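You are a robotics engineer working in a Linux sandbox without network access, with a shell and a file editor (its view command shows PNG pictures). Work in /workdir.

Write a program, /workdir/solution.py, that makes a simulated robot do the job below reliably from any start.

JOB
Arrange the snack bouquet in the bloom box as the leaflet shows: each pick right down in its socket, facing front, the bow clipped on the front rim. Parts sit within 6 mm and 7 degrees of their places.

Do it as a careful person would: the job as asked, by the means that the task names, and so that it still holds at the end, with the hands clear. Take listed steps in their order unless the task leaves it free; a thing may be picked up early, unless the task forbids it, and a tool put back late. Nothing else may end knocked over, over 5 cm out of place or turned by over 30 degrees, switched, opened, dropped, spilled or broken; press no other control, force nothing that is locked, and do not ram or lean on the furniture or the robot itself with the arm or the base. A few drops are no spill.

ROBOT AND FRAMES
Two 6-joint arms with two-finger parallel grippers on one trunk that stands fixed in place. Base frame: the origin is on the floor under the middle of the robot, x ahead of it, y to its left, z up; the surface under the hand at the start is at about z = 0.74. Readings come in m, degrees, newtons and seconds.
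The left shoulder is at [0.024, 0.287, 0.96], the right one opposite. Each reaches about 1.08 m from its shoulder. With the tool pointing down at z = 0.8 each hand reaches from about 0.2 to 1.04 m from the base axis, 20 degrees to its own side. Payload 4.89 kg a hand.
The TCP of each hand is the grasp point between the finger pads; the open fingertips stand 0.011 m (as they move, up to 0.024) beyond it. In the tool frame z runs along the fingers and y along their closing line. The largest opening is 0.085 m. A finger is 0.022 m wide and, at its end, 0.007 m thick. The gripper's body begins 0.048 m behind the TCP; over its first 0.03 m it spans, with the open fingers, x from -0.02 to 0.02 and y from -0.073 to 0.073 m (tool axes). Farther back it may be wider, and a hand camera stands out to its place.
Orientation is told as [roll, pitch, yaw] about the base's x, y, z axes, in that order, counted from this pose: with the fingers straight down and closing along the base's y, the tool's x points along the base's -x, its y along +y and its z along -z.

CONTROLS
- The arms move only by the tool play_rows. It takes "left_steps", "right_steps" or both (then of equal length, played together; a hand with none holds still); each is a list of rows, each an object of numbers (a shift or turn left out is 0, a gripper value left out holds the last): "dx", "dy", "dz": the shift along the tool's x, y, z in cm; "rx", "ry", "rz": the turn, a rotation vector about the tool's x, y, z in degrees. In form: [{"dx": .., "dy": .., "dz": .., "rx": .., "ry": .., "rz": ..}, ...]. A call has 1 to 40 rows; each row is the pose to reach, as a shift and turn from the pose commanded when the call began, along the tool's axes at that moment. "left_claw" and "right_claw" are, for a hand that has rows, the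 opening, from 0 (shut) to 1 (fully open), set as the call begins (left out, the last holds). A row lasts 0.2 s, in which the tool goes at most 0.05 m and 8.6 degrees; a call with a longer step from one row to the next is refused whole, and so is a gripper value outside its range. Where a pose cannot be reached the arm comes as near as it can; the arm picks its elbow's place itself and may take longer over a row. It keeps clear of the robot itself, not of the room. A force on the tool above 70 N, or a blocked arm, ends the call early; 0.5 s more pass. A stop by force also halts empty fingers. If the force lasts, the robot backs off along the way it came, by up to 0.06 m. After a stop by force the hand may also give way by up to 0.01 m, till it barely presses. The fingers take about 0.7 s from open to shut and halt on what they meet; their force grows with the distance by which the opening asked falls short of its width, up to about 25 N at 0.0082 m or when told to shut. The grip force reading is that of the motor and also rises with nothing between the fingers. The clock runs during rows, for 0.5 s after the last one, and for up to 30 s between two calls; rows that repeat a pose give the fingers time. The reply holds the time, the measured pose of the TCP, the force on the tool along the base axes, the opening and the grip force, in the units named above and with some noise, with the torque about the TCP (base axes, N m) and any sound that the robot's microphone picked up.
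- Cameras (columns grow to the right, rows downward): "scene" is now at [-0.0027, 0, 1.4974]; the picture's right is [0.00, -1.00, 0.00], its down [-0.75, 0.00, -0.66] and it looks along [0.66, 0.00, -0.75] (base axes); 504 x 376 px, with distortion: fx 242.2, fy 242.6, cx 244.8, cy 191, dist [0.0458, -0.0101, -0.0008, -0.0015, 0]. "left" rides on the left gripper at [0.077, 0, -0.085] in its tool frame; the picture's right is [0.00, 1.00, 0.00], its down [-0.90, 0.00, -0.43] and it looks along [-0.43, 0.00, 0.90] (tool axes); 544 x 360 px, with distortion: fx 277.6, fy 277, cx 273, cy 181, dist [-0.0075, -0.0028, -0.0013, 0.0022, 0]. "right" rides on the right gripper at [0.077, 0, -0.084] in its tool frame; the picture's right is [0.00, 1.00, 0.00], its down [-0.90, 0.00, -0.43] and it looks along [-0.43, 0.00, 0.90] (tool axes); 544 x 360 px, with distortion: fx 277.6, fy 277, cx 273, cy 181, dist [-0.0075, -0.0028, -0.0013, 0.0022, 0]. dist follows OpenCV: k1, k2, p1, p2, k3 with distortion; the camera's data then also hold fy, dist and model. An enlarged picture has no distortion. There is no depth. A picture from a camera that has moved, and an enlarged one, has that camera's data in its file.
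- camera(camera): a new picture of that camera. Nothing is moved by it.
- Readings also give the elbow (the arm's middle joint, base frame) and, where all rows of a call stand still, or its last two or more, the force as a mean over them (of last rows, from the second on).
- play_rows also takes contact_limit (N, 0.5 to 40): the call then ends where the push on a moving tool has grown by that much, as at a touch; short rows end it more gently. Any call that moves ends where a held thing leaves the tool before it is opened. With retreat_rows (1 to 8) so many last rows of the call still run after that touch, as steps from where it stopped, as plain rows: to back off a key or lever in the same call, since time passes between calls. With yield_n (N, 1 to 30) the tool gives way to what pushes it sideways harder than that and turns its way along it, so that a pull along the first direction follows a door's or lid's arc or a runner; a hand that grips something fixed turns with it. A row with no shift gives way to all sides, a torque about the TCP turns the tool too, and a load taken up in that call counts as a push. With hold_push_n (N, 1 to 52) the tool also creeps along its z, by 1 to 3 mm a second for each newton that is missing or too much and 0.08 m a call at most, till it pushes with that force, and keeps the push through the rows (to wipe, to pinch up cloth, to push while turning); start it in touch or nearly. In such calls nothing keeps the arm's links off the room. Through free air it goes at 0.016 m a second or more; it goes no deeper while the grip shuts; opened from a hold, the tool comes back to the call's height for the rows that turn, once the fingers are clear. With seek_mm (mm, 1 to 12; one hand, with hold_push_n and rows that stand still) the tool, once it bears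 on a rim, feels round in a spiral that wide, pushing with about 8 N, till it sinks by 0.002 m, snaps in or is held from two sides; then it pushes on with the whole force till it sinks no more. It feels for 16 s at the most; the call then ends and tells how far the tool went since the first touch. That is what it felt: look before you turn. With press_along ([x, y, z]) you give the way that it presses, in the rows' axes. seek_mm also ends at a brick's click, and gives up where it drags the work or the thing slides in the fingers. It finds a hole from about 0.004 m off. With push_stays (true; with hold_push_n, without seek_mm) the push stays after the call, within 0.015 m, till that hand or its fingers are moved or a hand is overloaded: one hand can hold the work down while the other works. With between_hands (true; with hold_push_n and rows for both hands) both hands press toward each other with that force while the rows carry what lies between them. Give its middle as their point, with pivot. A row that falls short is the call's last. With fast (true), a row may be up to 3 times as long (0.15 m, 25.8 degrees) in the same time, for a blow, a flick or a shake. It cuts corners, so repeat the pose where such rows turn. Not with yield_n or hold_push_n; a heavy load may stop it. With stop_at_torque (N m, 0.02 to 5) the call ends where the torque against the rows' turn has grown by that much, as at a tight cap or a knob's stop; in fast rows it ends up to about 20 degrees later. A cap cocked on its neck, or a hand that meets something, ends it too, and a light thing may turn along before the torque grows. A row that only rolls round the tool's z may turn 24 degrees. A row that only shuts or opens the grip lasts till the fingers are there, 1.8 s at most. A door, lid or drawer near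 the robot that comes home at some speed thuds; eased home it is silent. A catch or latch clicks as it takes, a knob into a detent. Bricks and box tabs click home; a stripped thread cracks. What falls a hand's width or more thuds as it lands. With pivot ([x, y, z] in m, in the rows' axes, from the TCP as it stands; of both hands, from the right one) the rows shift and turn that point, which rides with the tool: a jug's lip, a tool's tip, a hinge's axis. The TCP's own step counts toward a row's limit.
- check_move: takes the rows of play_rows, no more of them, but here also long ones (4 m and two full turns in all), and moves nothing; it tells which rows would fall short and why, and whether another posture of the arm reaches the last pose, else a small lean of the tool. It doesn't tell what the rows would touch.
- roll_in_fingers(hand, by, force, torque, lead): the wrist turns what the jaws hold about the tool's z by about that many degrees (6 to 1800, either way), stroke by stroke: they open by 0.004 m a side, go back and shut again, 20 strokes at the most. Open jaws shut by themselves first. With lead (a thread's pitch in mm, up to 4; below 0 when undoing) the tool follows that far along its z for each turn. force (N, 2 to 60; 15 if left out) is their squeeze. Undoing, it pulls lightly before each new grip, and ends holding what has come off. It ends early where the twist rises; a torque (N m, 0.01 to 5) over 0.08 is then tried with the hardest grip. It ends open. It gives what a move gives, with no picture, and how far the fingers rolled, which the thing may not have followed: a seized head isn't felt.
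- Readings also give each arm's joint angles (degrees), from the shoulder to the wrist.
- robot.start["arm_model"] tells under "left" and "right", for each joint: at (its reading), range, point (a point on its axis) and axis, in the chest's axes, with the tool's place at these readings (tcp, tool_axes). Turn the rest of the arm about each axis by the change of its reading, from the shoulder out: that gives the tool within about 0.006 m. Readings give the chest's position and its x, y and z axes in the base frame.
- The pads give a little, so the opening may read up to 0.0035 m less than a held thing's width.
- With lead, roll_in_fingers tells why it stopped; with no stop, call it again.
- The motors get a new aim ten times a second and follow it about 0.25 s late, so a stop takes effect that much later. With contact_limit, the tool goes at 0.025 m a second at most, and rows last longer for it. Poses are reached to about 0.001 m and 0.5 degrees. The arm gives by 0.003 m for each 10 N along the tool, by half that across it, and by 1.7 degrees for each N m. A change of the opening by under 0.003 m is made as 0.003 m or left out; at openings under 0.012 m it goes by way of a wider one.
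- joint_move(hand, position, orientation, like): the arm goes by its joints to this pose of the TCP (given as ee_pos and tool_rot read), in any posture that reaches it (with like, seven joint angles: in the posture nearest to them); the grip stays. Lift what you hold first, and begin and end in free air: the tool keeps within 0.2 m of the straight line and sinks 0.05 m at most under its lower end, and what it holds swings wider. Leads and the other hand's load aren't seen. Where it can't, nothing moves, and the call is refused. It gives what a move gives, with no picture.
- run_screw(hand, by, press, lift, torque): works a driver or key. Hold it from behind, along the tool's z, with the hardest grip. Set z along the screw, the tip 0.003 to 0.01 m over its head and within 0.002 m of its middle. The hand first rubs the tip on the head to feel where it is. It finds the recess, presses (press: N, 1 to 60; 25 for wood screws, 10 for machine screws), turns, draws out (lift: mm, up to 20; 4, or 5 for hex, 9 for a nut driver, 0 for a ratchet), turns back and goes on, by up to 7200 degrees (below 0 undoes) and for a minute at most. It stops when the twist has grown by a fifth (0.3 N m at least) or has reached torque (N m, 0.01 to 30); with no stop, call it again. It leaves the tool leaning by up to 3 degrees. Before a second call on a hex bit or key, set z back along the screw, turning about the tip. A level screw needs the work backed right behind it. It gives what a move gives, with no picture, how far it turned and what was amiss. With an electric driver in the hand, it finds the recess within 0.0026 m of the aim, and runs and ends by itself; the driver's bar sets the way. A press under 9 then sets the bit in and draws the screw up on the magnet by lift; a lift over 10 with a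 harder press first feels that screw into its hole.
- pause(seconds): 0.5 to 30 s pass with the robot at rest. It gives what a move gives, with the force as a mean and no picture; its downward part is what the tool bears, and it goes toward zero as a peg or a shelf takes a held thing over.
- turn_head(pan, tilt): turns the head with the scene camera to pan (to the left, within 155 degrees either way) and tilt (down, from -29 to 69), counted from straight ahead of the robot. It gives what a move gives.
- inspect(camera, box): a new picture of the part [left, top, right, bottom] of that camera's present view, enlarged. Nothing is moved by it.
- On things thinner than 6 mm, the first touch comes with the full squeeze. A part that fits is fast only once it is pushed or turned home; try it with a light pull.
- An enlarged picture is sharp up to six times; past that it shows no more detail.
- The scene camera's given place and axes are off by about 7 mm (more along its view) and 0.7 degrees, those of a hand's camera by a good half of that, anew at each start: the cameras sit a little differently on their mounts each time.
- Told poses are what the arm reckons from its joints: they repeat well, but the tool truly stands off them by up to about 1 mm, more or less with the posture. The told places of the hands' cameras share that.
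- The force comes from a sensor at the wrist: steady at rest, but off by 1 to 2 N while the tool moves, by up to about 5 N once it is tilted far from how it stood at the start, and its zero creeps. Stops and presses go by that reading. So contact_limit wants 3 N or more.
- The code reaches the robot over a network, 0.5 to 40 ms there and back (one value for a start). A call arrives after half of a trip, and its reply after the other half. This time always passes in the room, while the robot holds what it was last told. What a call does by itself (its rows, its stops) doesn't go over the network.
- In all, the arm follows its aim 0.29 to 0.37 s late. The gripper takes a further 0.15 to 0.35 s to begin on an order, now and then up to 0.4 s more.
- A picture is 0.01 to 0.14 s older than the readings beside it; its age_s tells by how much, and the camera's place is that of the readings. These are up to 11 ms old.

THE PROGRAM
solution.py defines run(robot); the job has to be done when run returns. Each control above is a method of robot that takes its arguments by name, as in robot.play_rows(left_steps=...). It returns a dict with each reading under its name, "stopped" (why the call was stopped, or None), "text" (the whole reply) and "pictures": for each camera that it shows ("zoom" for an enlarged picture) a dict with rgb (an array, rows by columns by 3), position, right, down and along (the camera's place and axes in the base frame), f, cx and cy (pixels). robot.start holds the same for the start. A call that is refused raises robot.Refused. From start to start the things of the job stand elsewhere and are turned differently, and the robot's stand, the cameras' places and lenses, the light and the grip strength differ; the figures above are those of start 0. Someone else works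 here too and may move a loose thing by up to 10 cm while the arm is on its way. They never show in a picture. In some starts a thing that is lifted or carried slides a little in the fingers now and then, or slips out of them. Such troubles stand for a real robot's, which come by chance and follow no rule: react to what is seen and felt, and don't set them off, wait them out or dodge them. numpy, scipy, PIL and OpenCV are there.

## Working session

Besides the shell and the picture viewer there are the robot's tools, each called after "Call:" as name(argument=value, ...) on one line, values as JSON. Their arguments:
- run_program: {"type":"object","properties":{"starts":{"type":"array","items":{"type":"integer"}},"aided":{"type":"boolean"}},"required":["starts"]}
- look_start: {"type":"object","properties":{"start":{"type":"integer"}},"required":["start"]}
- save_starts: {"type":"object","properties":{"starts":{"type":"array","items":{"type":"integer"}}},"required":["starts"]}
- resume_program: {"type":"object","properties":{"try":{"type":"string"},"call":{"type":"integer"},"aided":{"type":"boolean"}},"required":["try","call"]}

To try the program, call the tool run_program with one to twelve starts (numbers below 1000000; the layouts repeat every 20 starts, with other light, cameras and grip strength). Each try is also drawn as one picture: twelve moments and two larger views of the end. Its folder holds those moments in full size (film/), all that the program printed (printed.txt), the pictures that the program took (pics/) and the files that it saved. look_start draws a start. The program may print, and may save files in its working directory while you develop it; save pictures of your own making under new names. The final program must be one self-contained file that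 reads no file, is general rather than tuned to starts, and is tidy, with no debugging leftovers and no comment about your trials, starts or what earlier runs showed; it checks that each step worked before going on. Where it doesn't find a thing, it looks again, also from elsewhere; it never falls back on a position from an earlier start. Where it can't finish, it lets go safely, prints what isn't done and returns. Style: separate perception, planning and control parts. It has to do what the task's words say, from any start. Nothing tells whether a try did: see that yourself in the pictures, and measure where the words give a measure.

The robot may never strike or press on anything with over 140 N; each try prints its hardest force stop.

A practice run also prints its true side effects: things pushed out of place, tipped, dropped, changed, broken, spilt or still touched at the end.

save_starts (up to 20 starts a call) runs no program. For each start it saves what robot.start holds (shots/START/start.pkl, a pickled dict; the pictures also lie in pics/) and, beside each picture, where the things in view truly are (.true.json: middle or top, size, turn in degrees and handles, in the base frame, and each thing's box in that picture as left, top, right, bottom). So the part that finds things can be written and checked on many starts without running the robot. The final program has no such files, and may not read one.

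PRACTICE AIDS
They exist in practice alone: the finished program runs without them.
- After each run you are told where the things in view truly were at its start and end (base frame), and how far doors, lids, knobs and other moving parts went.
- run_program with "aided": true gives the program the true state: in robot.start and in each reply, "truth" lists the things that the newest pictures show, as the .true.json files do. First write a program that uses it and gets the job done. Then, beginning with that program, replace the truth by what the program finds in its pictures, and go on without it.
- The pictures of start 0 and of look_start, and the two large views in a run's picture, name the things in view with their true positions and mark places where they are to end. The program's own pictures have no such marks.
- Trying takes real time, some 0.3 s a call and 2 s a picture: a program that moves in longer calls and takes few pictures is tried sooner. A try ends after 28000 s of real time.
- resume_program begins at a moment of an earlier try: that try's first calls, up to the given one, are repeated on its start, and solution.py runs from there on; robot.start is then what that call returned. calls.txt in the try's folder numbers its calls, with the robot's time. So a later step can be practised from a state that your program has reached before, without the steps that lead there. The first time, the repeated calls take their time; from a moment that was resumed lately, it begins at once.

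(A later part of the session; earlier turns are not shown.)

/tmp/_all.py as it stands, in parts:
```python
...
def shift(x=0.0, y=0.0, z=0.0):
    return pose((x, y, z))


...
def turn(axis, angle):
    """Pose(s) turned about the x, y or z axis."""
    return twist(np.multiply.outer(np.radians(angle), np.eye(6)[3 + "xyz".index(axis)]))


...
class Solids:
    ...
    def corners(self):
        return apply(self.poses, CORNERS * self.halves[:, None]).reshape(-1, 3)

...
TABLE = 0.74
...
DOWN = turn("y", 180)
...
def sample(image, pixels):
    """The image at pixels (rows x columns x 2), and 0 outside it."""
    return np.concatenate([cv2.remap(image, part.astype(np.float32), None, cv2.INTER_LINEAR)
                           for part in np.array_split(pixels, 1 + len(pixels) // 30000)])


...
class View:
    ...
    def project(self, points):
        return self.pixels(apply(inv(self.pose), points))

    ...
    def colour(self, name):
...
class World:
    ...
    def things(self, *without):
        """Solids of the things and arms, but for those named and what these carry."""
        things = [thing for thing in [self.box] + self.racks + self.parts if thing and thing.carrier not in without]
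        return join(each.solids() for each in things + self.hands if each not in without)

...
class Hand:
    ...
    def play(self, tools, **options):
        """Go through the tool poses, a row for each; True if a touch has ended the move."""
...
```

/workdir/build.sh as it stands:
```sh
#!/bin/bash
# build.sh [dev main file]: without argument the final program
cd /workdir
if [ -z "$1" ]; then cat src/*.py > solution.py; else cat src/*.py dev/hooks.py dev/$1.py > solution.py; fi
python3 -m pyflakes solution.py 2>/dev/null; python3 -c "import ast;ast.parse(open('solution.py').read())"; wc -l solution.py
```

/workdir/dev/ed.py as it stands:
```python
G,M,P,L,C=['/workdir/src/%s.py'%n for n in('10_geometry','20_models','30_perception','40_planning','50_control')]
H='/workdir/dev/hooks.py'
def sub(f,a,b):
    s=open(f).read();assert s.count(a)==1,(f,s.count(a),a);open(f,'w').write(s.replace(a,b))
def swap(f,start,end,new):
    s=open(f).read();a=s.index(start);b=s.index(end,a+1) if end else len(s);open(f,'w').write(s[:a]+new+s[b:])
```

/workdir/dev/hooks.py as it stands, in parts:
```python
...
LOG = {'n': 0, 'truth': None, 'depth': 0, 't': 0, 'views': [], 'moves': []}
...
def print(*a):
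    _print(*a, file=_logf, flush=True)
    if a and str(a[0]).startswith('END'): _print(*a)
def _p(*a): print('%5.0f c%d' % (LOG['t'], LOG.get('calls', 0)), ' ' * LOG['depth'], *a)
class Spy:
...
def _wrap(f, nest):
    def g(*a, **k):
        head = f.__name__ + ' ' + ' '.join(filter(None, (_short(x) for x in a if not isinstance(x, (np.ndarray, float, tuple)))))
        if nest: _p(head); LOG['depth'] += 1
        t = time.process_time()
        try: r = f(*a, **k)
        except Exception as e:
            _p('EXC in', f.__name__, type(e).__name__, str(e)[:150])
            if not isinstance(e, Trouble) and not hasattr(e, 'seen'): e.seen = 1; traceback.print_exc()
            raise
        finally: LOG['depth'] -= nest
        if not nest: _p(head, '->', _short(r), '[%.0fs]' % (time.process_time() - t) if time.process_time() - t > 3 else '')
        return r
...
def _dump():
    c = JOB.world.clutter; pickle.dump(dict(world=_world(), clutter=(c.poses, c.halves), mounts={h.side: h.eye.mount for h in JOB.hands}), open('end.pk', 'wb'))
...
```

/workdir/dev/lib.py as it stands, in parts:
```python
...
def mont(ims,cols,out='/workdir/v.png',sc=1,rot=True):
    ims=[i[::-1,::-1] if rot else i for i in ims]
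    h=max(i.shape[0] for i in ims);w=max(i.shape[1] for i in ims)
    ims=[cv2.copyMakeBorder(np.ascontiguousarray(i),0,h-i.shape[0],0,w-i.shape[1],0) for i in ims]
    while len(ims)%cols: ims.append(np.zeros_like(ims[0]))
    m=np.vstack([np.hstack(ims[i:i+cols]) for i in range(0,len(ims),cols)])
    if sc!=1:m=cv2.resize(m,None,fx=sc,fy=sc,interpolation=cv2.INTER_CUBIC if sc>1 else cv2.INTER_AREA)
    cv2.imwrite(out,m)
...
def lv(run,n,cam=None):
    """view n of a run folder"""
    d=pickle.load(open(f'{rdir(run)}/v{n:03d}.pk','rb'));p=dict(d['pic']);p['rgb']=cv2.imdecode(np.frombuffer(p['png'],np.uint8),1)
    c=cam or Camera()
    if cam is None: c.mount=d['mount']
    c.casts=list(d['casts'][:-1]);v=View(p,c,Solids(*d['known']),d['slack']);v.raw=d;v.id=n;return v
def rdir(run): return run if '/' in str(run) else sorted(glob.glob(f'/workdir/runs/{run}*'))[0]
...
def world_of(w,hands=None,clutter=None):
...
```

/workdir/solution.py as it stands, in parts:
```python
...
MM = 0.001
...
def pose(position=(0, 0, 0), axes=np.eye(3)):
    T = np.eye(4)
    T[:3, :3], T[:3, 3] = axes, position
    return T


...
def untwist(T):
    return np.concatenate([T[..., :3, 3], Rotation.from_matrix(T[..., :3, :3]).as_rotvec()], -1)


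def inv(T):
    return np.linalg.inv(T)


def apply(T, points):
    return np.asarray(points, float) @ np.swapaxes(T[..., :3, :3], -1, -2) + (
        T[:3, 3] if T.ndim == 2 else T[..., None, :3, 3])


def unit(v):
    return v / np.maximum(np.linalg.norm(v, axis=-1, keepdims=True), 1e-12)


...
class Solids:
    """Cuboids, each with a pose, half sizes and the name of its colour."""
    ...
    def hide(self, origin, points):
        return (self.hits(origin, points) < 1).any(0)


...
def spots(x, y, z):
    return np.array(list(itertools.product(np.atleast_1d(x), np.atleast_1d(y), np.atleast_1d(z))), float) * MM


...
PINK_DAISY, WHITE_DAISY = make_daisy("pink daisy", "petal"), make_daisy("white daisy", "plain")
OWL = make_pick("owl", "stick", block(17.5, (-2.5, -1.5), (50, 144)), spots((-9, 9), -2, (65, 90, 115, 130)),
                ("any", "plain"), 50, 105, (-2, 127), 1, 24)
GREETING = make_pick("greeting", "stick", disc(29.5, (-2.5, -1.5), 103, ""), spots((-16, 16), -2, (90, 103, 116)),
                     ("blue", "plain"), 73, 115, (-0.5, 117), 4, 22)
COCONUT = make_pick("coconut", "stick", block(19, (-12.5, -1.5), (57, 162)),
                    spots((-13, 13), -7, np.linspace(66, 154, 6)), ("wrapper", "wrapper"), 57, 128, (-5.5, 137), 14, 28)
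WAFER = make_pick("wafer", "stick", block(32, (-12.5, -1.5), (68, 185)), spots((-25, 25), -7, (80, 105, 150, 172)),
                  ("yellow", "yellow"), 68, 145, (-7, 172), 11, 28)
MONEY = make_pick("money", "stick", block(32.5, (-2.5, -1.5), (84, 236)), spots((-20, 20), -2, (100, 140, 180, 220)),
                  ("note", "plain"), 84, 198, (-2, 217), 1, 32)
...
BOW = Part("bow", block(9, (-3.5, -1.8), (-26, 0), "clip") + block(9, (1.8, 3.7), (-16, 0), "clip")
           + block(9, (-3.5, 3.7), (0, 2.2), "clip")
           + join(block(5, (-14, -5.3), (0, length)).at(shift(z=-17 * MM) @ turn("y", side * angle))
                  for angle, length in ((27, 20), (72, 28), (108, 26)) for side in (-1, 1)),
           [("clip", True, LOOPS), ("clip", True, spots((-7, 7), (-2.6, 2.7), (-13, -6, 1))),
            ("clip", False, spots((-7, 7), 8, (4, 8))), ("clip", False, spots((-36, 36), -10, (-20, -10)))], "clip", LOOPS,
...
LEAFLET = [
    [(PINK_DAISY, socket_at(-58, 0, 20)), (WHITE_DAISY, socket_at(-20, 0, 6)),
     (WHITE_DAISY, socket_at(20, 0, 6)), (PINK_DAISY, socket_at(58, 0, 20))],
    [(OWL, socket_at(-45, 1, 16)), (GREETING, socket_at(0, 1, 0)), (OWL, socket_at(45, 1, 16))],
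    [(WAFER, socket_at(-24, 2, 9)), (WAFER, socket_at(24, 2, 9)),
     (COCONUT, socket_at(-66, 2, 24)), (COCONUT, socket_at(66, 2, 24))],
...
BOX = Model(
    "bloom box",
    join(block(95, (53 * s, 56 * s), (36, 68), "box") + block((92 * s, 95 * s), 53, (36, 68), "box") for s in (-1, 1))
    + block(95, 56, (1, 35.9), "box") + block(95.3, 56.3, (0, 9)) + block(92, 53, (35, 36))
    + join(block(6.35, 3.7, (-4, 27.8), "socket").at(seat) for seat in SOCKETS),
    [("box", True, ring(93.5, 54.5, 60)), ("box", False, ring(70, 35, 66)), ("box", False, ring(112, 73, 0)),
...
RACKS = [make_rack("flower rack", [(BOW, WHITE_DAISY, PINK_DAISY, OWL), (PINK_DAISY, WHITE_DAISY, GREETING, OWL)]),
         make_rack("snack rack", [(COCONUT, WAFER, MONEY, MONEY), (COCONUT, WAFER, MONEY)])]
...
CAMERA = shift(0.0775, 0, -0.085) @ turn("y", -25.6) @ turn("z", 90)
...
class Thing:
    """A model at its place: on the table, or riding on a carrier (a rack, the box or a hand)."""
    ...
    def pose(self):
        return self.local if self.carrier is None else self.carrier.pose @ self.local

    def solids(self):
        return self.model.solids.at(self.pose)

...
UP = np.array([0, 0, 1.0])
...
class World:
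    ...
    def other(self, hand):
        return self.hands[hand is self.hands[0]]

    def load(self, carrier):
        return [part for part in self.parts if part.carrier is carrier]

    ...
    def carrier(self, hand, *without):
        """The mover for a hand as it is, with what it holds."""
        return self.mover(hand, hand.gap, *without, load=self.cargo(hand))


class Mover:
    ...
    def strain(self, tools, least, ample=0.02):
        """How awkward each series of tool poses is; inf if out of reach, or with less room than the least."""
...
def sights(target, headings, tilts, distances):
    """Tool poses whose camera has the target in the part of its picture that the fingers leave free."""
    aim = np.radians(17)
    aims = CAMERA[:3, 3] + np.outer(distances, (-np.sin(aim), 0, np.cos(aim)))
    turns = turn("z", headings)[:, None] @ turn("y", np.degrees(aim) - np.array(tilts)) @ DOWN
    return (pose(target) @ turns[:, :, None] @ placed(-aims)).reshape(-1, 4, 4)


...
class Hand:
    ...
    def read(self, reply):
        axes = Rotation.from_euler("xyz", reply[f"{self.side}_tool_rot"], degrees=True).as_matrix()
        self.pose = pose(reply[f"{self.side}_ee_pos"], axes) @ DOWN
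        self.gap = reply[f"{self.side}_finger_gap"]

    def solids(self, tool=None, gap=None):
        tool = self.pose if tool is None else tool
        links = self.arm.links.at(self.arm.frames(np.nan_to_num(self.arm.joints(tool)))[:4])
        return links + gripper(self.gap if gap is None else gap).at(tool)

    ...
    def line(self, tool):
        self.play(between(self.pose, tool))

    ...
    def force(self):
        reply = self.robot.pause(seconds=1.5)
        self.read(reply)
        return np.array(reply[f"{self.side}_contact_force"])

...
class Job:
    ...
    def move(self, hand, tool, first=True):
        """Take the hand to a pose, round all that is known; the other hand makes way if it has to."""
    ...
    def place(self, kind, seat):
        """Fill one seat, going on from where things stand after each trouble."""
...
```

```bash
cd /workdir && for s in 9 12 2; do echo == $s; grep -n 'place bow' -A28 runs/016_start$s/log.txt | head -45 | cut -c1-190; done; sed -n 175,200p runs/016_start9/calls.txt | cut -c1-200
```

```text
== 9
88:  429 c160  place bow
89-  429 c160   take right bow
90-  435 c163    fit v59-59 -> Fit([ 621.44 -356.57  740.  ] -100.3 sh 0.88 n 156) 
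91-  447 c167    closed right 56.800000000000004 34.4 [-0.8, 0.4, 3.9]
92-  450 c168   set_in right bow
93-  455 c170    gauge right bow
94-  466 c176     fit v60-62 -> Fit([449.97   9.06 830.35] -120.4 sh 0.40 n 88) 
95-  466 c176     fit v60-62 -> Fit([460.15  -0.17 832.4 ] -119.5 sh 0.73 n 215) 
96-  466 c176     fit v60-62 -> Fit([458.15   1.41 827.49] -119.4 sh 0.49 n 131) 
97-  466 c176     fit v60-62 -> Fit([460.22  -0.21 832.46] -119.8 sh 0.73 n 207) 
98-  466 c176    gauge moved [-0.44  0.33  2.42] [0.59 1.39 0.05] gap 56.800000000000004
99-  478 c181    fit v63-63 -> Fit([692.39 -78.4  740.  ] -137.3 sh 0.91 n 463) 
100-  482 c184    fit v64-64 -> Fit([692.17 -78.6  740.  ] -137.4 sh 0.80 n 83) 
101-  493 c189    touch, left [1.68 0.4  5.56] F [-0.4, 4.4, 0.8] gap 0.0568
102-  497 c191    EXC in set_in Trouble the bow did not go into its seat
103-bow: the bow did not go into its seat
104-  499 c192   closed right 56.800000000000004 34.6 [-0.2, 0.1, 0.1]
105-  499 c192   set_in right bow
106-  503 c194    gauge right bow
107-  512 c199     fit v65-67 -> Fit([451.59   1.42 836.5 ] -149.6 sh 0.30 n 82) 
108-  512 c199     fit v65-67 -> Fit([460.04  -0.75 829.59] -148.0 sh 0.79 n 202) 
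109-  512 c199     fit v65-67 -> Fit([460.05  -0.77 829.5 ] -148.0 sh 0.79 n 202) 
110-  512 c199     fit v65-67 -> Fit([460.05  -0.74 829.59] -147.9 sh 0.80 n 203) 
111-  512 c199    gauge moved [-0.07  0.53 -0.48] [-1.6  -1.16  1.97] gap 56.800000000000004
112-  523 c203    fit v68-68 -> Fit([692.78 -79.68 740.  ] -136.9 sh 0.86 n 441) 
113-  527 c206    fit v69-69 -> Fit([692.73 -79.99 740.  ] -137.0 sh 0.81 n 84) 
114-  538 c211    touch, left [ 1.61 -0.14  3.71] F [-0.7, 0.7, 1.9] gap 0.0568
115-  542 c213    touch, left [ 5.75 -0.22 19.05] F [0.4, 1.5, 0.1] gap 0.0568
116-  545 c214    touch, left [ 5.6  -0.32 18.58] F [-0.5, 0.1, 2.5] gap 0.0568
== 12
79:  434 c174  place bow
80-  434 c174   take right bow
81-  441 c178    fit v50-50 -> Fit([ 603.45 -243.23  740.  ] -98.2 sh 0.92 n 97) 
82-  452 c182    closed right 57.0 31.0 [0.3, -0.8, 2.2]
83-  456 c183   set_in right bow
84-  462 c186    gauge right bow
85-  474 c193     fit v51-53 -> Fit([380.44  -0.73 831.9 ] -149.0 sh 0.66 n 199) 
86-  474 c193     fit v51-53 -> Fit([380.48  -0.73 831.91] -149.0 sh 0.66 n 199) 
87-  474 c193     fit v51-53 -> Fit([380.47  -0.72 831.73] -149.0 sh 0.67 n 200) 
88-  474 c193     fit v51-53 -> Fit([380.44  -0.73 831.9 ] -148.9 sh 0.67 n 200) 
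89-  474 c193    gauge moved [-0.25  0.32  2.1 ] [0.96 0.15 1.37] gap 57.0
90-  490 c199    fit v54-54 -> Fit([571.21 -22.14 740.  ] 138.5 sh 0.78 n 453) 
91-  494 c202    fit v55-55 -> Fit([570.98 -22.62 740.  ] 138.5 sh 0.80 n 274) 
92-  504 c207    touch, left [-0.69 -0.73  5.55] F [0.1, -0.5, 0.2] gap 0.057
93-  509 c209    EXC in set_in Trouble the bow did not go into its seat
94-bow: the bow did not go into its seat
95-  510 c210   closed right 57.0 30.5 [0.4, -1.0, -1.3]
96-  510 c210   set_in right bow
97-  517 c213    gauge right bow
98-  525 c219     fit v56-58 -> Fit([379.61  40.25 828.06] 91.0 sh 0.59 n 193) 
99-  525 c219     fit v56-58 -> Fit([379.73  40.19 827.69] 88.3 sh 0.64 n 209) 
100-  525 c219     fit v56-58 -> Fit([379.87  40.27 827.27] 88.3 sh 0.65 n 216) 
101-  525 c219     fit v56-58 -> Fit([379.74  40.32 827.46] 88.5 sh 0.63 n 213) 
102-  525 c219    gauge moved [-0.04  0.12 -2.46] [-9.68  2.48 -1.38] gap 57.0
103-  537 c224    fit v59-59 -> Fit([571.49 -22.01 740.  ] 137.5 sh 0.17 n 108) 
104-  537 c224    EXC in set_in Moved the bloom box is not where it was
105-bow: the bloom box is not where it was
106-  538 c225   closed right 57.0 30.5 [0.0, -0.9, -0.1]
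107-  538 c225   find_again bloom box
== 2
19:  133 c60  place bow
20-  133 c60   take right bow
21-  144 c64    fit v26-26 -> Fit([ 651.86 -282.42  740.  ] -104.3 sh 0.91 n 134) 
22-  156 c68    closed right 56.599999999999994 22.9 [-0.4, -0.2, 3.2]
23-  159 c69   set_in right bow
24-  164 c71    gauge right bow
25-  178 c79     fit v27-29 -> Fit([359.83 -45.39 822.99] -60.6 sh 0.28 n 74) 
26-  178 c79     fit v27-29 -> Fit([380.53 -38.84 831.08] -59.4 sh 0.56 n 146) 
27-  178 c79     fit v27-29 -> Fit([380.54 -38.74 830.99] -59.5 sh 0.56 n 145) 
28-  178 c79     fit v27-29 -> Fit([380.5  -38.81 831.11] -59.4 sh 0.57 n 147) 
29-  178 c79    gauge moved [-0.67  0.27  1.88] [1.11 0.3  0.94] gap 56.599999999999994
30-  187 c83    fit v30-30 -> Fit([560.87 -44.45 740.  ] -61.7 sh 0.97 n 132) 
31-  189 c85    fit v31-31 -> Fit([560.93 -44.2  740.  ] -61.7 sh 0.96 n 103) 
32-  200 c90    touch, left [0.36 0.98 4.39] F [-1.0, -0.3, 0.2] gap 0.0566
33-  204 c92    touch, left [-0.14  0.95 20.48] F [-0.5, -0.5, -0.8] gap 0.0566
34-  206 c93    touch, left [-0.34  0.68 17.88] F [0.5, -0.1, -1.4] gap 0.0566
35-  217 c96    EXC in set_in Trouble the bow did not go into its seat
36-bow: the bow did not go into its seat
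37-  219 c97   closed right 56.599999999999994 22.2 [1.0, 0.3, -6.3]
38-  219 c97   set_in right bow
39-  221 c98    gauge right bow
40-  221 c98     route 5 0.15 0.4s [30.   29.18]
41-  232 c103     route 5 0.15 0.2s [28.31 30.  ]
42-  242 c109     fit v32-34 -> Fit([369.83 -43.53 830.46] -61.8 sh 0.40 n 77) 
43-  242 c109     fit v32-34 -> Fit([382.   -39.26 829.61] -66.6 sh 0.62 n 195) 
44-  242 c109     fit v32-34 -> Fit([381.89 -39.15 829.42] -66.3 sh 0.63 n 195) 
45-  242 c109     fit v32-34 -> Fit([381.88 -39.27 829.57] -67.7 sh 0.60 n 187) 
46-  242 c109    gauge moved [ 0.06  2.73 -0.4 ] [-13.28   2.09  -7.37] gap 56.599999999999994
47-  253 c114    fit v35-35 -> Fit([559.94 -46.25 740.  ] -61.7 sh 0.03 n 3) 
175 466.5 s inspect
176 466.6 s inspect
177 470.6 s play_rows
178 473.1 s play_rows
179 475.8 s play_rows
180 477.7 s play_rows
181 477.7 s inspect
182 479.9 s play_rows
183 482.1 s play_rows
184 482.1 s inspect
185 485.3 s play_rows
186 486.4 s play_rows
187 487.5 s play_rows
188 489.5 s pause
189 492.6 s play_rows
190 494.3 s play_rows
191 497.4 s play_rows
192 498.8 s play_rows
193 501.3 s play_rows
194 503.2 s play_rows
195 509.9 s play_rows
196 509.9 s inspect
197 512.0 s play_rows
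198 512.0 s inspect
199 512.0 s inspect
200 518.3 s play_rows
```

View /workdir/start0/pics/000_scene.png

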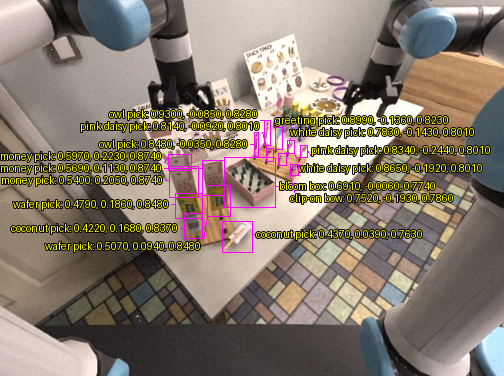

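```bash
cd /workdir && cat > dev/mkres.py <<'E'
"""mkres.py RUN VIEW main : builds solution.py with the world of that view embedded; main has go(job)"""
import sys,pickle,base64,glob,subprocess
run,view,main=sys.argv[1:4]
d=sorted(glob.glob(f'/workdir/runs/{run}*'))[0]
v=pickle.load(open(f'{d}/v{int(view):03d}.pk','rb'));e=pickle.load(open(d+'/end.pk','rb'))
blob=base64.b64encode(pickle.dumps(dict(world=v['world'],clutter=e['clutter'],mounts=e['mounts']))).decode()
open('/workdir/dev/_res.py','w').write(f'''
import base64
_S = pickle.loads(base64.b64decode("{blob}"))
KINDS = {{k.name: k for k in (PINK_DAISY, WHITE_DAISY, OWL, GREETING, COCONUT, WAFER, MONEY, BOW, BOX, RACKS[0][0], RACKS[1][0])}}
def run(robot):
    spy = Spy(robot); spy.start = dict(robot.pause(seconds=0.5)); spy.start['pictures'] = {{}}
    for n in ('scene', 'left', 'right'): spy.start['pictures'][n] = list(robot.camera(camera=n)['pictures'].values())[0]
    job = Job(spy); W = job.world; by = {{h.side: h for h in W.hands}}; by[None] = None
    for n, T, c in _S['world']['things']:
        if c == 'bloom box': T = [s for st in LEAFLET for k, s in st if np.allclose(s, T)][0]
        t = Thing(KINDS[n], T, by[c])
        if n == 'bloom box': W.box = by[n] = t
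        elif 'rack' in n: W.racks.append(t); by[n] = t
        else: W.parts.append(t)
    W.bare = _S['world']['bare']; W.missing = [(KINDS[n], p) for n, p in _S['world']['missing']]
    W.clutter = Solids(*_S['clutter'], [''] * len(_S['clutter'][1]))
    for h in W.hands: h.eye.mount = _S['mounts'][h.side]; h.held_gap = h.gap
    try: go(job)
    except Exception: traceback.print_exc(file=_logf)
    _dump(); print('END')
'''+open(f'/workdir/dev/{main}.py').read())
subprocess.run(['/workdir/build.sh','_res'])
E
cat > dev/exp_bow.py <<'E'
def go(job):
    W = job.world; part = [p for p in W.parts if p.model is BOW][0]; hand = part.carrier; helper = W.other(hand); box = W.box
    seat = LEAFLET[-1][0][1]; place = box.pose @ seat
    pts = apply(place, spots((-9, 9), (-5, 5), (-10, 10)))
    tools = sights(pts.mean(0), np.arange(0, 360, 5), (35, 45, 55), (0.2, 0.24))
    cost = W.carrier(helper).strain(tools[:, None], 0.015, 0.03)
    eyes = (tools @ CAMERA)[:, :3, 3]; scr = hand.solids()
    cost = cost + 30 * np.abs(unit(eyes - place[:3, 3]) @ place[:3, 1] - 0.25) + [20 * scr.hide(e, pts).mean() for e in eyes]
    job.move(helper, tools[cost.argmin()])
    T0 = hand.pose.copy(); F0 = hand.force()
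    def rep(tag):
        F = hand.force() - F0; R = place[:3, :3]
        _p(tag, 'bow', untwist(inv(place) @ part.pose)[:3] * 1000, np.degrees(untwist(inv(place) @ part.pose)[3:]), 'F', F @ R, 'M', np.array(LOG['last'][hand.side + '_ft_torque']) @ R)
    rep('start'); helper.view(pts, 0.02, Solids()); hand.view(pts, 0.02, Solids())
    for k in range(3, 27):
        hand.line(pose(-UP * k * MM) @ T0); rep(k)
        if k % 5 == 0 or k == 26: helper.view(pts, 0.02, Solids())
        if (hand.force() - F0)[2] > 30: break
    helper.view(pts, 0.02, Solids()); hand.view(pts, 0.02, Solids())
E
sed -i 's/traceback.print_exc()/traceback.print_exc(file=_logf)/' dev/hooks.py dev/main_*.py
python3 dev/mkres.py 016_start9 64 exp_bow
```

```text
1734 solution.py
```

Call:
resume_program(try="016_start9", call=188, aided=true)

```text
start 9: the program ran to its end; ended at 506 s after 7 calls; force stops 0; side effects: bq bow is still touched; picture: runs/017_start9/film.png
truly, at the start (base frame, m): bloom box middle [0.692, -0.078, 0.774], turned -137.0 degrees; pink daisy pick middle [0.529, -0.372, 0.762], turned 102.0 degrees; white daisy pick middle [0.593, -0.303, 0.801], turned -100.0 degrees; white daisy pick middle [0.577, -0.397, 0.801], turned -100.0 degrees; pink daisy pick middle [0.631, -0.316, 0.762], turned 167.0 degrees; owl pick middle [0.717, -0.324, 0.828], turned -100.0 degrees; greeting pick middle [0.641, -0.409, 0.823], turned -100.0 degrees; owl pick middle [0.7, -0.419, 0.828], turned -100.0 degrees; coconut pick middle [0.587, 0.211, 0.754], turned 42.0 degrees; wafer pick middle [0.703, 0.202, 0.848], turned -97.0 degrees; wafer pick middle [0.691, 0.106, 0.848], turned -97.0 degrees; coconut pick middle [0.632, 0.114, 0.837], turned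 -97.0 degrees; money pick middle [0.766, 0.194, 0.874], turned -97.0 degrees; money pick middle [0.755, 0.099, 0.874], turned -97.0 degrees; money pick middle [0.826, 0.187, 0.874], turned -97.0 degrees; clip-on bow middle [0.536, -0.292, 0.786], turned -100.0 degrees
truly, at the end (base frame, m): bloom box middle [0.693, -0.079, 0.774], turned -137.0 degrees; pink daisy pick middle [0.529, -0.372, 0.762], turned 102.0 degrees; wafer pick middle [0.703, 0.202, 0.848], turned -97.0 degrees; wafer pick middle [0.691, 0.106, 0.848], turned -97.0 degrees; coconut pick middle [0.632, 0.114, 0.837], turned -97.0 degrees; money pick middle [0.766, 0.194, 0.874], turned -97.0 degrees; money pick middle [0.755, 0.099, 0.874], turned -97.0 degrees; money pick middle [0.826, 0.187, 0.874], turned -97.0 degrees; clip-on bow middle [0.651, -0.035, 0.813], turned -137.0 degrees; snack rack middle [0.735, 0.149, 0.759], turned -97.0 degrees; bouquet leaflet middle [0.951, -0.185, 0.873], turned -89.0 degrees; trimmings rack middle [0.622, -0.356, 0.77], turned -100.0 degrees
END
```

```bash
cd /workdir && cat runs/017_start9/log.txt | cut -c1-200; cat runs/017_start9/calls.txt | tail -8
```

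```text
    0 c0  route None 0.15 1.9s [ 30.   -62.68]
    0 c0  route 4 0.1 4.5s [ 30.   -62.68]
Traceback (most recent call last):
  File "solution.py", line 1713, in run
    try: go(job)
         ~~^^^^^
  File "solution.py", line 1724, in go
    job.move(helper, tools[cost.argmin()])
    ~~~~~~~~^^^^^^^^^^^^^^^^^^^^^^^^^^^^^^
  File "solution.py", line 1180, in move
    raise Trouble(f"the {hand.side} hand did not get where it was sent")
<run_path>.Trouble: the left hand did not get where it was sent
END
188 489.5 s pause
189 490.5 s pause
190 490.5 s camera
191 490.5 s camera
192 490.5 s camera
193 499.8 s play_rows
194 503.1 s play_rows
195 505.7 s play_rows
```

```bash
cd /workdir && cat > /tmp/t.py <<'E'
exec(open('/workdir/dev/lib.py').read())
for run,n in (('016_start9',64),('016_start12',55),('016_start2',31)):
    v=lv(run,n);e=pickle.load(open(rdir(run)+'/end.pk','rb'));W=world_of(v.raw['world'],v.raw['hands'],e['clutter'])
    part=[p for p in W.parts if p.model is BOW][0];hand=part.carrier;helper=W.other(hand);place=W.box.pose@LEAFLET[-1][0][1]
    pts=apply(place,spots((-9,9),(-5,5),(-10,10)))
    tools=sights(pts.mean(0),np.arange(0,360,5),(35,45,55,65),(0.2,0.24,.3,.36))
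    cost=W.carrier(helper).strain(tools[:,None],0.015,0.03);eyes=(tools@CAMERA)[:,:3,3];scr=hand.solids()
    d=unit(eyes-place[:3,3])@place[:3,:3];hid=np.array([scr.hide(e,pts).mean() for e in eyes])
    c=cost+30*abs(d[:,1]-.25)+20*hid;k=c.argmin();print(run,hand.side,np.isfinite(cost).sum(),c[k],d[k],hid[k],np.linalg.norm(eyes[k]-place[:3,3]), untwist(inv(place)@hand.pose@DOWN)*np.repeat((1000,57.3),3))
E
python3 /tmp/t.py
```

```text
016_start9 right 58 0.9188820163210406 [-0.51  0.27  0.82] 0.0 0.2999999999999998 [  0.31 -40.95  16.9    9.29 -11.55  88.97]
016_start12 right 117 0.5177774836486602 [0.66 0.26 0.71] 0.0 0.35999999999999976 [ -0.11 -40.09  18.2   10.75   9.72 -91.01]
016_start2 right 200 0.7499148496184876 [-0.51  0.27  0.82] 0.0 0.35999999999999993 [ -0.25 -35.14  21.7   -1.25   0.48  88.93]
```

```bash
cd /workdir && sed -i 's/(35, 45, 55), (0.2, 0.24)/(35, 45, 55, 65), (0.2, 0.24, 0.3, 0.36)/' dev/exp_bow.py && python3 dev/mkres.py 016_start9 64 exp_bow
```

```text
1734 solution.py
```

Call:
resume_program(try="016_start9", call=188, aided=true)

```text
start 9: the program ran to its end; ended at 629 s after 92 calls; force stops 0; side effects: bq bow is still touched; picture: runs/018_start9/film.png
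truly, at the start (base frame, m): bloom box middle [0.692, -0.078, 0.774], turned -137.0 degrees; pink daisy pick middle [0.529, -0.372, 0.762], turned 102.0 degrees; white daisy pick middle [0.593, -0.303, 0.801], turned -100.0 degrees; white daisy pick middle [0.577, -0.397, 0.801], turned -100.0 degrees; pink daisy pick middle [0.631, -0.316, 0.762], turned 167.0 degrees; owl pick middle [0.717, -0.324, 0.828], turned -100.0 degrees; greeting pick middle [0.641, -0.409, 0.823], turned -100.0 degrees; owl pick middle [0.7, -0.419, 0.828], turned -100.0 degrees; coconut pick middle [0.587, 0.211, 0.754], turned 42.0 degrees; wafer pick middle [0.703, 0.202, 0.848], turned -97.0 degrees; wafer pick middle [0.691, 0.106, 0.848], turned -97.0 degrees; coconut pick middle [0.632, 0.114, 0.837], turned -97.0 degrees; money pick middle [0.766, 0.194, 0.874], turned -97.0 degrees; money pick middle [0.755, 0.099, 0.874], turned -97.0 degrees; money pick middle [0.826, 0.187, 0.874], turned -97.0 degrees; clip-on bow middle [0.536, -0.292, 0.786], turned -100.0 degrees
truly, at the end (base frame, m): bloom box middle [0.692, -0.078, 0.774], turned -137.0 degrees; pink daisy pick middle [0.631, -0.316, 0.762], turned 167.0 degrees; wafer pick middle [0.703, 0.202, 0.848], turned -97.0 degrees; wafer pick middle [0.691, 0.106, 0.848], turned -97.0 degrees; coconut pick middle [0.632, 0.114, 0.837], turned -97.0 degrees; money pick middle [0.766, 0.194, 0.874], turned -97.0 degrees; money pick middle [0.755, 0.099, 0.874], turned -97.0 degrees; money pick middle [0.826, 0.187, 0.874], turned -97.0 degrees; clip-on bow middle [0.651, -0.033, 0.794], turned -136.0 degrees; snack rack middle [0.735, 0.149, 0.759], turned -97.0 degrees; bouquet leaflet middle [0.951, -0.185, 0.873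], turned -89.0 degrees; trimmings rack middle [0.622, -0.356, 0.77], turned -100.0 degrees
END
```

```bash
cd /workdir && cat runs/018_start9/log.txt | cut -c1-200
```

```text
    0 c0  route 5 0.15 0.1s [30.   20.57]
  506 c6  start bow [ 0.51  0.69 19.67] [-0.12 -0.17 -0.24] F [0.28 0.01 0.5 ] M [ 0.   -0.01  0.07]
  510 c10  3 bow [-0.1   0.72 17.97] [ 0.19  0.22 -0.25] F [ 0.44 -0.27  0.8 ] M [ 0.08 -0.03  0.07]
  515 c13  4 bow [ 0.57  0.91 16.63] [-0.22 -0.17 -0.24] F [-0.34 -0.37  1.9 ] M [ 0.02 -0.08  0.04]
  520 c16  5 bow [ 0.51  0.69 16.47] [-0.12 -0.17 -0.24] F [0.33 0.65 3.8 ] M [ 0.08 -0.1   0.02]
  525 c20  6 bow [-0.31  0.8  14.6 ] [-0.02 -0.17 -0.34] F [0.54 0.59 5.6 ] M [ 0.14 -0.16 -0.02]
  530 c23  7 bow [-0.49  0.93 13.4 ] [-0.02 -0.17 -0.24] F [1.44 1.12 7.  ] M [ 0.09 -0.05  0.05]
  535 c26  8 bow [-0.28  0.87 13.1 ] [-0.01  0.13 -0.17] F [-1.75  1.2   7.  ] M [ 0.09 -0.02  0.06]
  540 c29  9 bow [ 0.15  0.6  11.64] [ 0.09  0.12 -0.17] F [-0.66  0.61  9.1 ] M [ 0.11 -0.02  0.08]
  545 c32  10 bow [ 0.05  0.55 10.6 ] [-0.31 -0.07 -0.12] F [-1.44  0.51  9.3 ] M [ 0.2  -0.05  0.05]
  550 c36  11 bow [0.13 0.48 9.6 ] [-0.31 -0.07 -0.12] F [-1.09  0.74  9.8 ] M [ 0.16 -0.08  0.02]
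  556 c39  12 bow [0.17 0.3  9.31] [ 0.29  0.03 -0.2 ] F [-0.51  0.47 12.2 ] M [ 0.16 -0.04  0.06]
  561 c42  13 bow [0.59 0.34 6.77] [-0.11  0.22 -0.15] F [-0.94  0.46 10.3 ] M [ 0.21 -0.1   0.03]
  566 c45  14 bow [0.28 0.5  5.19] [-0.62 -0.36 -0.19] F [ 0.1  -0.77 10.3 ] M [ 0.16 -0.12  0.01]
  571 c48  15 bow [0.31 0.31 5.21] [ 0.28 -0.17 -0.24] F [ 0.12 -1.2   9.  ] M [ 0.13 -0.13  0.05]
  576 c52  16 bow [0.3  0.61 4.47] [-0.11 -0.07 -0.22] F [ 0.82 -1.03  9.6 ] M [ 0.2  -0.11  0.03]
  581 c55  17 bow [0.23 0.68 4.17] [-0.11 -0.07 -0.22] F [ 3.36  0.98 10.7 ] M [ 0.15 -0.09  0.02]
  586 c58  18 bow [-0.06  0.67  2.87] [-0.11  0.03 -0.2 ] F [ 2.24  0.65 12.1 ] M [ 0.2  -0.13  0.  ]
  591 c61  19 bow [-0.2   0.67  0.93] [-0.21  0.03 -0.2 ] F [ 1.38 -1.01 12.  ] M [ 0.18 -0.04  0.04]
  597 c64  20 bow [-0.34  0.64  0.67] [ 0.18 -0.26 -0.27] F [-0.81  0.89 11.3 ] M [ 0.14 -0.08  0.06]
  602 c68  21 bow [-0.27  0.73  0.27] [-0.11  0.03 -0.2 ] F [ 0.11  0.71 13.9 ] M [ 0.19 -0.04  0.04]
  607 c71  22 bow [-0.25  0.73  0.3 ] [-0.01  0.32 -0.23] F [-2.07  0.41 16.7 ] M [0.24 0.04 0.05]
  612 c74  23 bow [-0.24  0.57  0.31] [ 0.29  0.22 -0.25] F [-0.23  0.34 22.8 ] M [0.27 0.06 0.04]
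  617 c77  24 bow [ 1.51 -0.11 -5.87] [-0.22 -0.75 -0.28] F [ 1.73 -0.92 20.1 ] M [ 0.28 -0.27  0.02]
  622 c80  25 bow [ 1.98 -0.55 -7.18] [-0.82 -0.46 -0.11] F [ 5.28 -4.74 13.7 ] M [ 0.19 -0.4  -0.16]
  627 c84  26 bow [-0.36  0.86 -6.66] [ 0.09  0.22 -0.35] F [ 4.05 -4.01  9.5 ] M [ 0.07 -0.2  -0.09]
END
```

```bash
cd /workdir && cat > /tmp/t.py <<'E'
exec(open('/workdir/dev/lib.py').read())
ims=[]
for f in sorted(glob.glob('runs/018_start9/v*.pk')):
    v=lv('018_start9',int(f[-6:-3]));ims.append(np.clip(v.image*180,0,255).astype(np.uint8)[:,:,::-1])
print(len(ims));mont([ims[i] for i in (0,3,5,7,8,-1)],3)
E
python3 /tmp/t.py
```

```text
10
```

View /workdir/v.png

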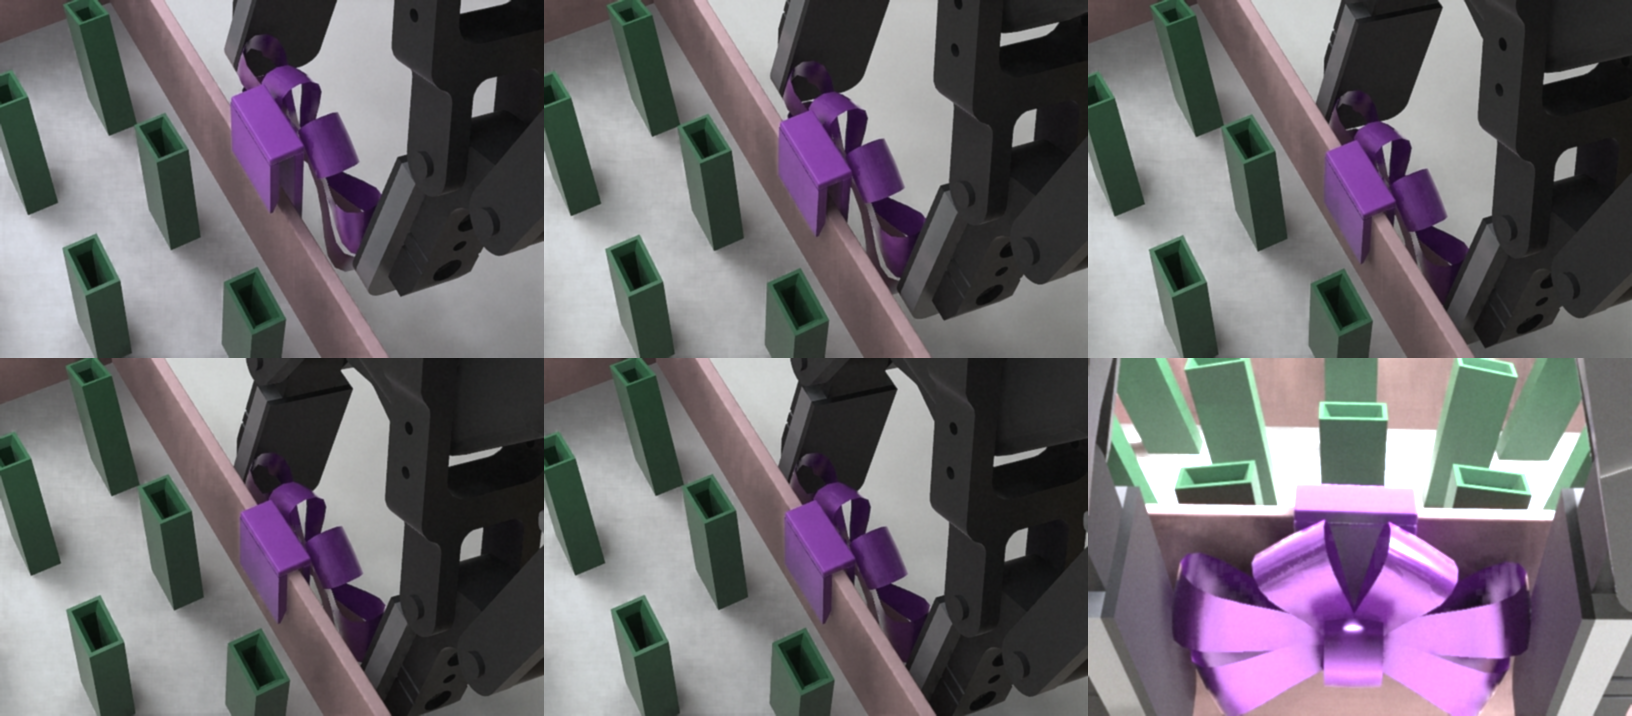

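```bash
cd /workdir && python3 - <<'E'
import sys;sys.path.insert(0,'dev')
from ed import *
f='dev/exp_bow.py'
swap(f,"    for k in range(3, 27):",None,'''    for k in range(4, 28, 2):
        hand.play(np.array([hand.pose @ pose(hand.pose[:3, :3].T @ (-UP * (4 if k == 4 else 2) * MM))] * 2)); rep(k)
        if k % 6 == 0 or k == 26: helper.view(pts, 0.02, Solids())
    hand.view(pts, 0.02, Solids())
''')
E
sed -n 84,92p runs/016_start2/calls.txt; sed -n 202,208p runs/016_start12/calls.txt; python3 dev/mkres.py 016_start2 31 exp_bow; python3 -c "
import json,glob
for t in json.load(open(sorted(glob.glob('shots/*/pics/*scene.true.json'))[0]))['things'] if 0 else []: pass
import pickle
d=pickle.load(open('runs/018_start9/v009.pk','rb'))
print([t for t in d['truth'] if 'bow' in t['name']])"
```

```text
84 188.8 s play_rows
85 188.8 s inspect
86 192.1 s play_rows
87 193.1 s play_rows
88 194.2 s play_rows
89 196.2 s pause
90 200.0 s play_rows
91 202.0 s pause
92 203.7 s play_rows
202 493.6 s inspect
203 496.9 s play_rows
204 497.9 s play_rows
205 499.0 s play_rows
206 501.0 s pause
207 504.3 s play_rows
208 505.9 s play_rows
1733 solution.py
[{'name': 'clip-on bow', 'centre': [0.651, -0.033, 0.794], 'size': [0.057, 0.021, 0.033], 'yaw': -136.0, 'tilt': 2, 'foot_top_z': [0.776, 0.811]}]
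```

Call:
resume_program(try="016_start2", call=89, aided=true)

```text
start 2: the program ran to its end; ended at 247 s after 39 calls; force stops 0; side effects: bq bow is still touched; picture: runs/019_start2/film.png
truly, at the start (base frame, m): bloom box middle [0.561, -0.045, 0.774], turned -62.0 degrees; pink daisy pick middle [0.545, -0.305, 0.801], turned -104.0 degrees; white daisy pick middle [0.627, -0.227, 0.801], turned -104.0 degrees; white daisy pick middle [0.629, -0.319, 0.762], turned 17.0 degrees; pink daisy pick middle [0.677, -0.23, 0.762], turned 158.0 degrees; owl pick middle [0.749, -0.258, 0.828], turned -104.0 degrees; greeting pick middle [0.667, -0.336, 0.823], turned -104.0 degrees; owl pick middle [0.725, -0.351, 0.828], turned -104.0 degrees; coconut pick middle [0.429, 0.215, 0.837], turned -86.0 degrees; wafer pick middle [0.489, 0.218, 0.848], turned -86.0 degrees; wafer pick middle [0.495, 0.123, 0.848], turned -86.0 degrees; coconut pick middle [0.435, 0.119, 0.837], turned -86.0 degrees; money pick middle [0.553, 0.222, 0.874], turned -86.0 degrees; money pick middle [0.559, 0.126, 0.874], turned -86.0 degrees; money pick middle [0.613, 0.226, 0.874], turned -86.0 degrees; clip-on bow middle [0.571, -0.212, 0.786], turned -104.0 degrees
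truly, at the end (base frame, m): bloom box middle [0.562, -0.044, 0.774], turned -62.0 degrees; pink daisy pick middle [0.545, -0.305, 0.801], turned -104.0 degrees; white daisy pick middle [0.629, -0.319, 0.762], turned 17.0 degrees; pink daisy pick middle [0.677, -0.23, 0.762], turned 158.0 degrees; owl pick middle [0.749, -0.258, 0.828], turned -104.0 degrees; coconut pick middle [0.429, 0.215, 0.837], turned -86.0 degrees; wafer pick middle [0.489, 0.218, 0.848], turned -86.0 degrees; wafer pick middle [0.495, 0.123, 0.848], turned -86.0 degrees; coconut pick middle [0.435, 0.119, 0.837], turned -86.0 degrees; money pick middle [0.553, 0.222, 0.874], turned -86.0 degrees; money pick middle [0.559, 0.126, 0.874], turned -86.0 degrees; money pick middle [0.613, 0.226, 0.874], turned -86.0 degrees; clip-on bow middle [0.508, -0.073, 0.794], turned -62.0 degrees; snack rack middle [0.53, 0.173, 0.759], turned -86.0 degrees; trimmings rack middle [0.652, -0.283, 0.77], turned -104.0 degrees; coconut snack box middle [0.57, -0.507, 0.771], turned -91.0 degrees
END
```

```bash
cd /workdir && cat runs/019_start2/log.txt | cut -c1-200
```

```text
  207 c3  start bow [ 0.22  0.91 20.52] [0.1  0.12 0.01] F [ 0.13 -0.18  0.4 ] M [-0.02  0.05  0.05]
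  210 c7  4 bow [ 0.73  1.44 16.95] [0.2  0.11 0.01] F [-0.26  1.84  1.1 ] M [-0.07 -0.02  0.01]
  214 c9  6 bow [ 0.62  1.4  15.57] [ 0.3   0.11 -0.09] F [-0.11  2.33  3.  ] M [-0.01 -0.02  0.02]
  217 c12  8 bow [ 0.7   1.13 14.5 ] [ 0.4   0.11 -0.09] F [-0.2   2.15  4.8 ] M [ 0.01 -0.02  0.01]
  220 c14  10 bow [ 0.59  1.4  12.8 ] [0.4  0.11 0.01] F [-0.03  0.58  7.2 ] M [ 0.07 -0.02  0.03]
  224 c16  12 bow [ 0.81  1.17 11.92] [0.5  0.11 0.01] F [ 0.26 -0.14  8.8 ] M [0.08 0.02 0.04]
  227 c19  14 bow [ 0.56  0.95 10.5 ] [0.4  0.11 0.11] F [-0.02 -0.67 10.8 ] M [-0.02  0.    0.1 ]
  230 c21  16 bow [0.72 1.31 9.92] [0.5  0.11 0.21] F [ 0.18 -1.35 14.2 ] M [-0.01  0.02  0.15]
  233 c23  18 bow [0.31 1.18 9.22] [0.5  0.11 0.21] F [ 0.34 -2.11 16.8 ] M [0.01 0.04 0.17]
  237 c26  20 bow [0.62 1.13 6.52] [0.5  0.11 0.21] F [ 0.58 -1.45 16.9 ] M [0.02 0.06 0.14]
  240 c28  22 bow [0.47 1.22 4.72] [0.5  0.11 0.11] F [ 1.  -1.1 15.7] M [0.06 0.11 0.14]
  243 c30  24 bow [0.3  1.54 1.22] [0.5  0.11 0.11] F [ 0.63  0.12 12.8 ] M [0.02 0.07 0.08]
  247 c33  26 bow [ 0.74  1.31 -0.18] [0.5  0.11 0.11] F [ 0.33 -1.08 15.3 ] M [0.04 0.05 0.09]
END
```

```bash
cd /workdir && cat > /tmp/p.py <<'E'
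exec(open('/workdir/dev/lib.py').read())
import re
def shares(views,part,screen,name,points,dil=5):
    points=apply(part.pose,points);out=[]
    for view in views:
        px=view.project(points);seen=((px>0)&(px<view.hue.shape[::-1])).all(1)&~(view.known+screen).hide(view.pose[:3,3],points)
        out.append(sample(cv2.dilate(view.colour(name),np.ones((dil,dil))),px[None])[0,seen].mean() if seen.sum()>=min(4,len(points)//2) else np.nan)
    return np.array(out)
for run in sorted(glob.glob('runs/016_*'))+['runs/015_start15','runs/015_start17']:
    log=open(run+'/log.txt').read()
    for m in list(re.finditer(r'take_stock (\w+ rack)\n(?:.*\n)*?.*fit v(\d+)-(\d+) -> Fit\(\[ *([-\d.]+) +([-\d.]+).*\] ([-\d.]+)',log))[:2]:
        vs=[lv(run,n) for n in range(int(m[2]),int(m[3])+1)];W=world_of(vs[0].raw['world']);rack=[r for r in W.racks if r.model.name==m[1]][0]
        rack.local=shift(float(m[4])/1000,float(m[5])/1000,TABLE)@turn('z',float(m[6]))
        truth=[t for v in vs for t in v.raw['truth']];screen=W.things(*W.hands)
        for part in W.load(rack):
            k=part.model;c=part.solids().corners();c=(c.min(0)+c.max(0))/2
            there=any(np.linalg.norm(np.array(t['centre'])-c)<.012 and k.name.split()[0] in t['name'] for t in truth)
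            a=shares(vs,part,screen,*k.sign);b=shares(vs,part,W.things(part,*W.hands),k.face,k.head,1)
            if not there or np.nanmean(a)<.6 or np.isnan(a).all(): print(run[5:],k.name,there,a,b)
E
python3 /tmp/p.py 2>&1 | grep -v Warn | grep -v 'if not there'
```

```text
016_start0 bow True [nan nan nan] [0.71 0.54 0.46]
016_start0 pink daisy True [0.64 0.35 0.74] [0.72 0.77 0.57]
016_start0 white daisy True [ nan  nan 0.49] [0.88 0.95 0.8 ]
016_start0 money True [ 1. nan  0.] [ 0. nan nan]
016_start0 coconut False [nan nan  1.] [0. 0. 0.]
016_start11 bow True [nan nan nan] [0.79 0.64 0.66]
016_start11 white daisy False [0.71  nan 0.93] [0.88 0.   0.12]
016_start11 white daisy True [0.79  nan 0.36] [0.79 0.87 1.  ]
016_start11 wafer True [nan nan nan] [0.95 0.5  0.24]
016_start11 money True [0.13 0.77 0.86] [0.   0.66 0.3 ]
016_start11 wafer True [0.55  nan  nan] [0.3  0.73 0.27]
016_start12 bow True [nan nan nan] [0.84 0.75 0.58]
016_start12 pink daisy False [0.24  nan 0.44] [0. 0. 0.]
016_start12 coconut False [nan nan 0.2] [0. 0. 0.]
016_start12 wafer True [nan nan nan] [ nan 0.57 0.01]
016_start12 wafer True [0.28  nan 0.88] [0.76 0.6  0.26]
016_start14 bow True [nan nan nan] [0.77 0.6  0.75]
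016_start14 white daisy False [0.38  nan 0.31] [0.47 0.   0.21]
016_start14 coconut False [0.06  nan  nan] [0.   0.06 0.35]
016_start14 money True [0.28 0.8  0.62] [0.   0.65 0.  ]
016_start14 money True [0.66 0.14 0.43] [0.25  nan 0.22]
016_start14 coconut False [0.02  nan 0.32] [0.11 0.   0.  ]
016_start14 wafer True [0.37  nan 0.8 ] [0.   0.89 0.15]
016_start14 money True [0.37 0.38 0.74] [0.18 0.58 0.  ]
016_start16 bow True [nan nan nan] [0.86 0.6  0.72]
016_start16 pink daisy False [0.67  nan 1.  ] [0.   0.59 0.  ]
016_start16 white daisy True [0.67  nan 0.3 ] [0.64 0.86 0.76]
016_start16 coconut False [0.1 nan nan] [0.   0.   0.02]
016_start16 money True [0.23 0.8  0.61] [0.   0.66 0.  ]
016_start16 wafer True [0.31  nan 0.73] [0.   0.82 0.13]
016_start16 money True [0.35  nan 0.82] [0.54 0.57 0.  ]
016_start2 bow True [nan nan nan] [0.67 0.62 0.6 ]
016_start2 pink daisy False [0.48  nan  nan] [0.29 0.   0.  ]
016_start2 owl True [0.81 0.4  0.49] [1. 1. 1.]
016_start2 white daisy False [0.32  nan 0.97] [0.   0.38 0.88]
016_start2 wafer True [nan nan nan] [ nan 0.64 0.5 ]
016_start2 money True [0.91 0.    nan] [ 0. nan nan]
016_start2 wafer True [0.55  nan  nan] [0.79 0.72 0.52]
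016_start3 bow True [nan nan nan] [0.75 0.7  0.57]
016_start3 pink daisy False [0.59  nan 0.3 ] [0.   0.   0.25]
016_start3 coconut False [ nan  nan 0.86] [0.   0.25 0.01]
016_start3 wafer True [nan nan nan] [ nan 0.62 0.59]
016_start3 wafer True [0.52  nan  nan] [ nan 0.76 0.42]
016_start9 bow True [nan nan nan] [0.81 0.68 0.51]
016_start9 pink daisy False [ nan  nan 0.26] [0.  0.  0.2]
016_start9 pink daisy False [0.59  nan 0.1 ] [0. 0. 0.]
016_start9 coconut False [ nan  nan 0.45] [0.   0.   0.08]
016_start9 wafer True [0.11 1.    nan] [0.32 0.78 0.41]
015_start15 bow True [nan nan nan] [0.76 0.6  0.64]
015_start15 wafer True [0.5   nan 0.68] [0.   0.75 0.12]
015_start15 wafer True [0.21  nan 0.73] [0.   0.66 0.08]
```

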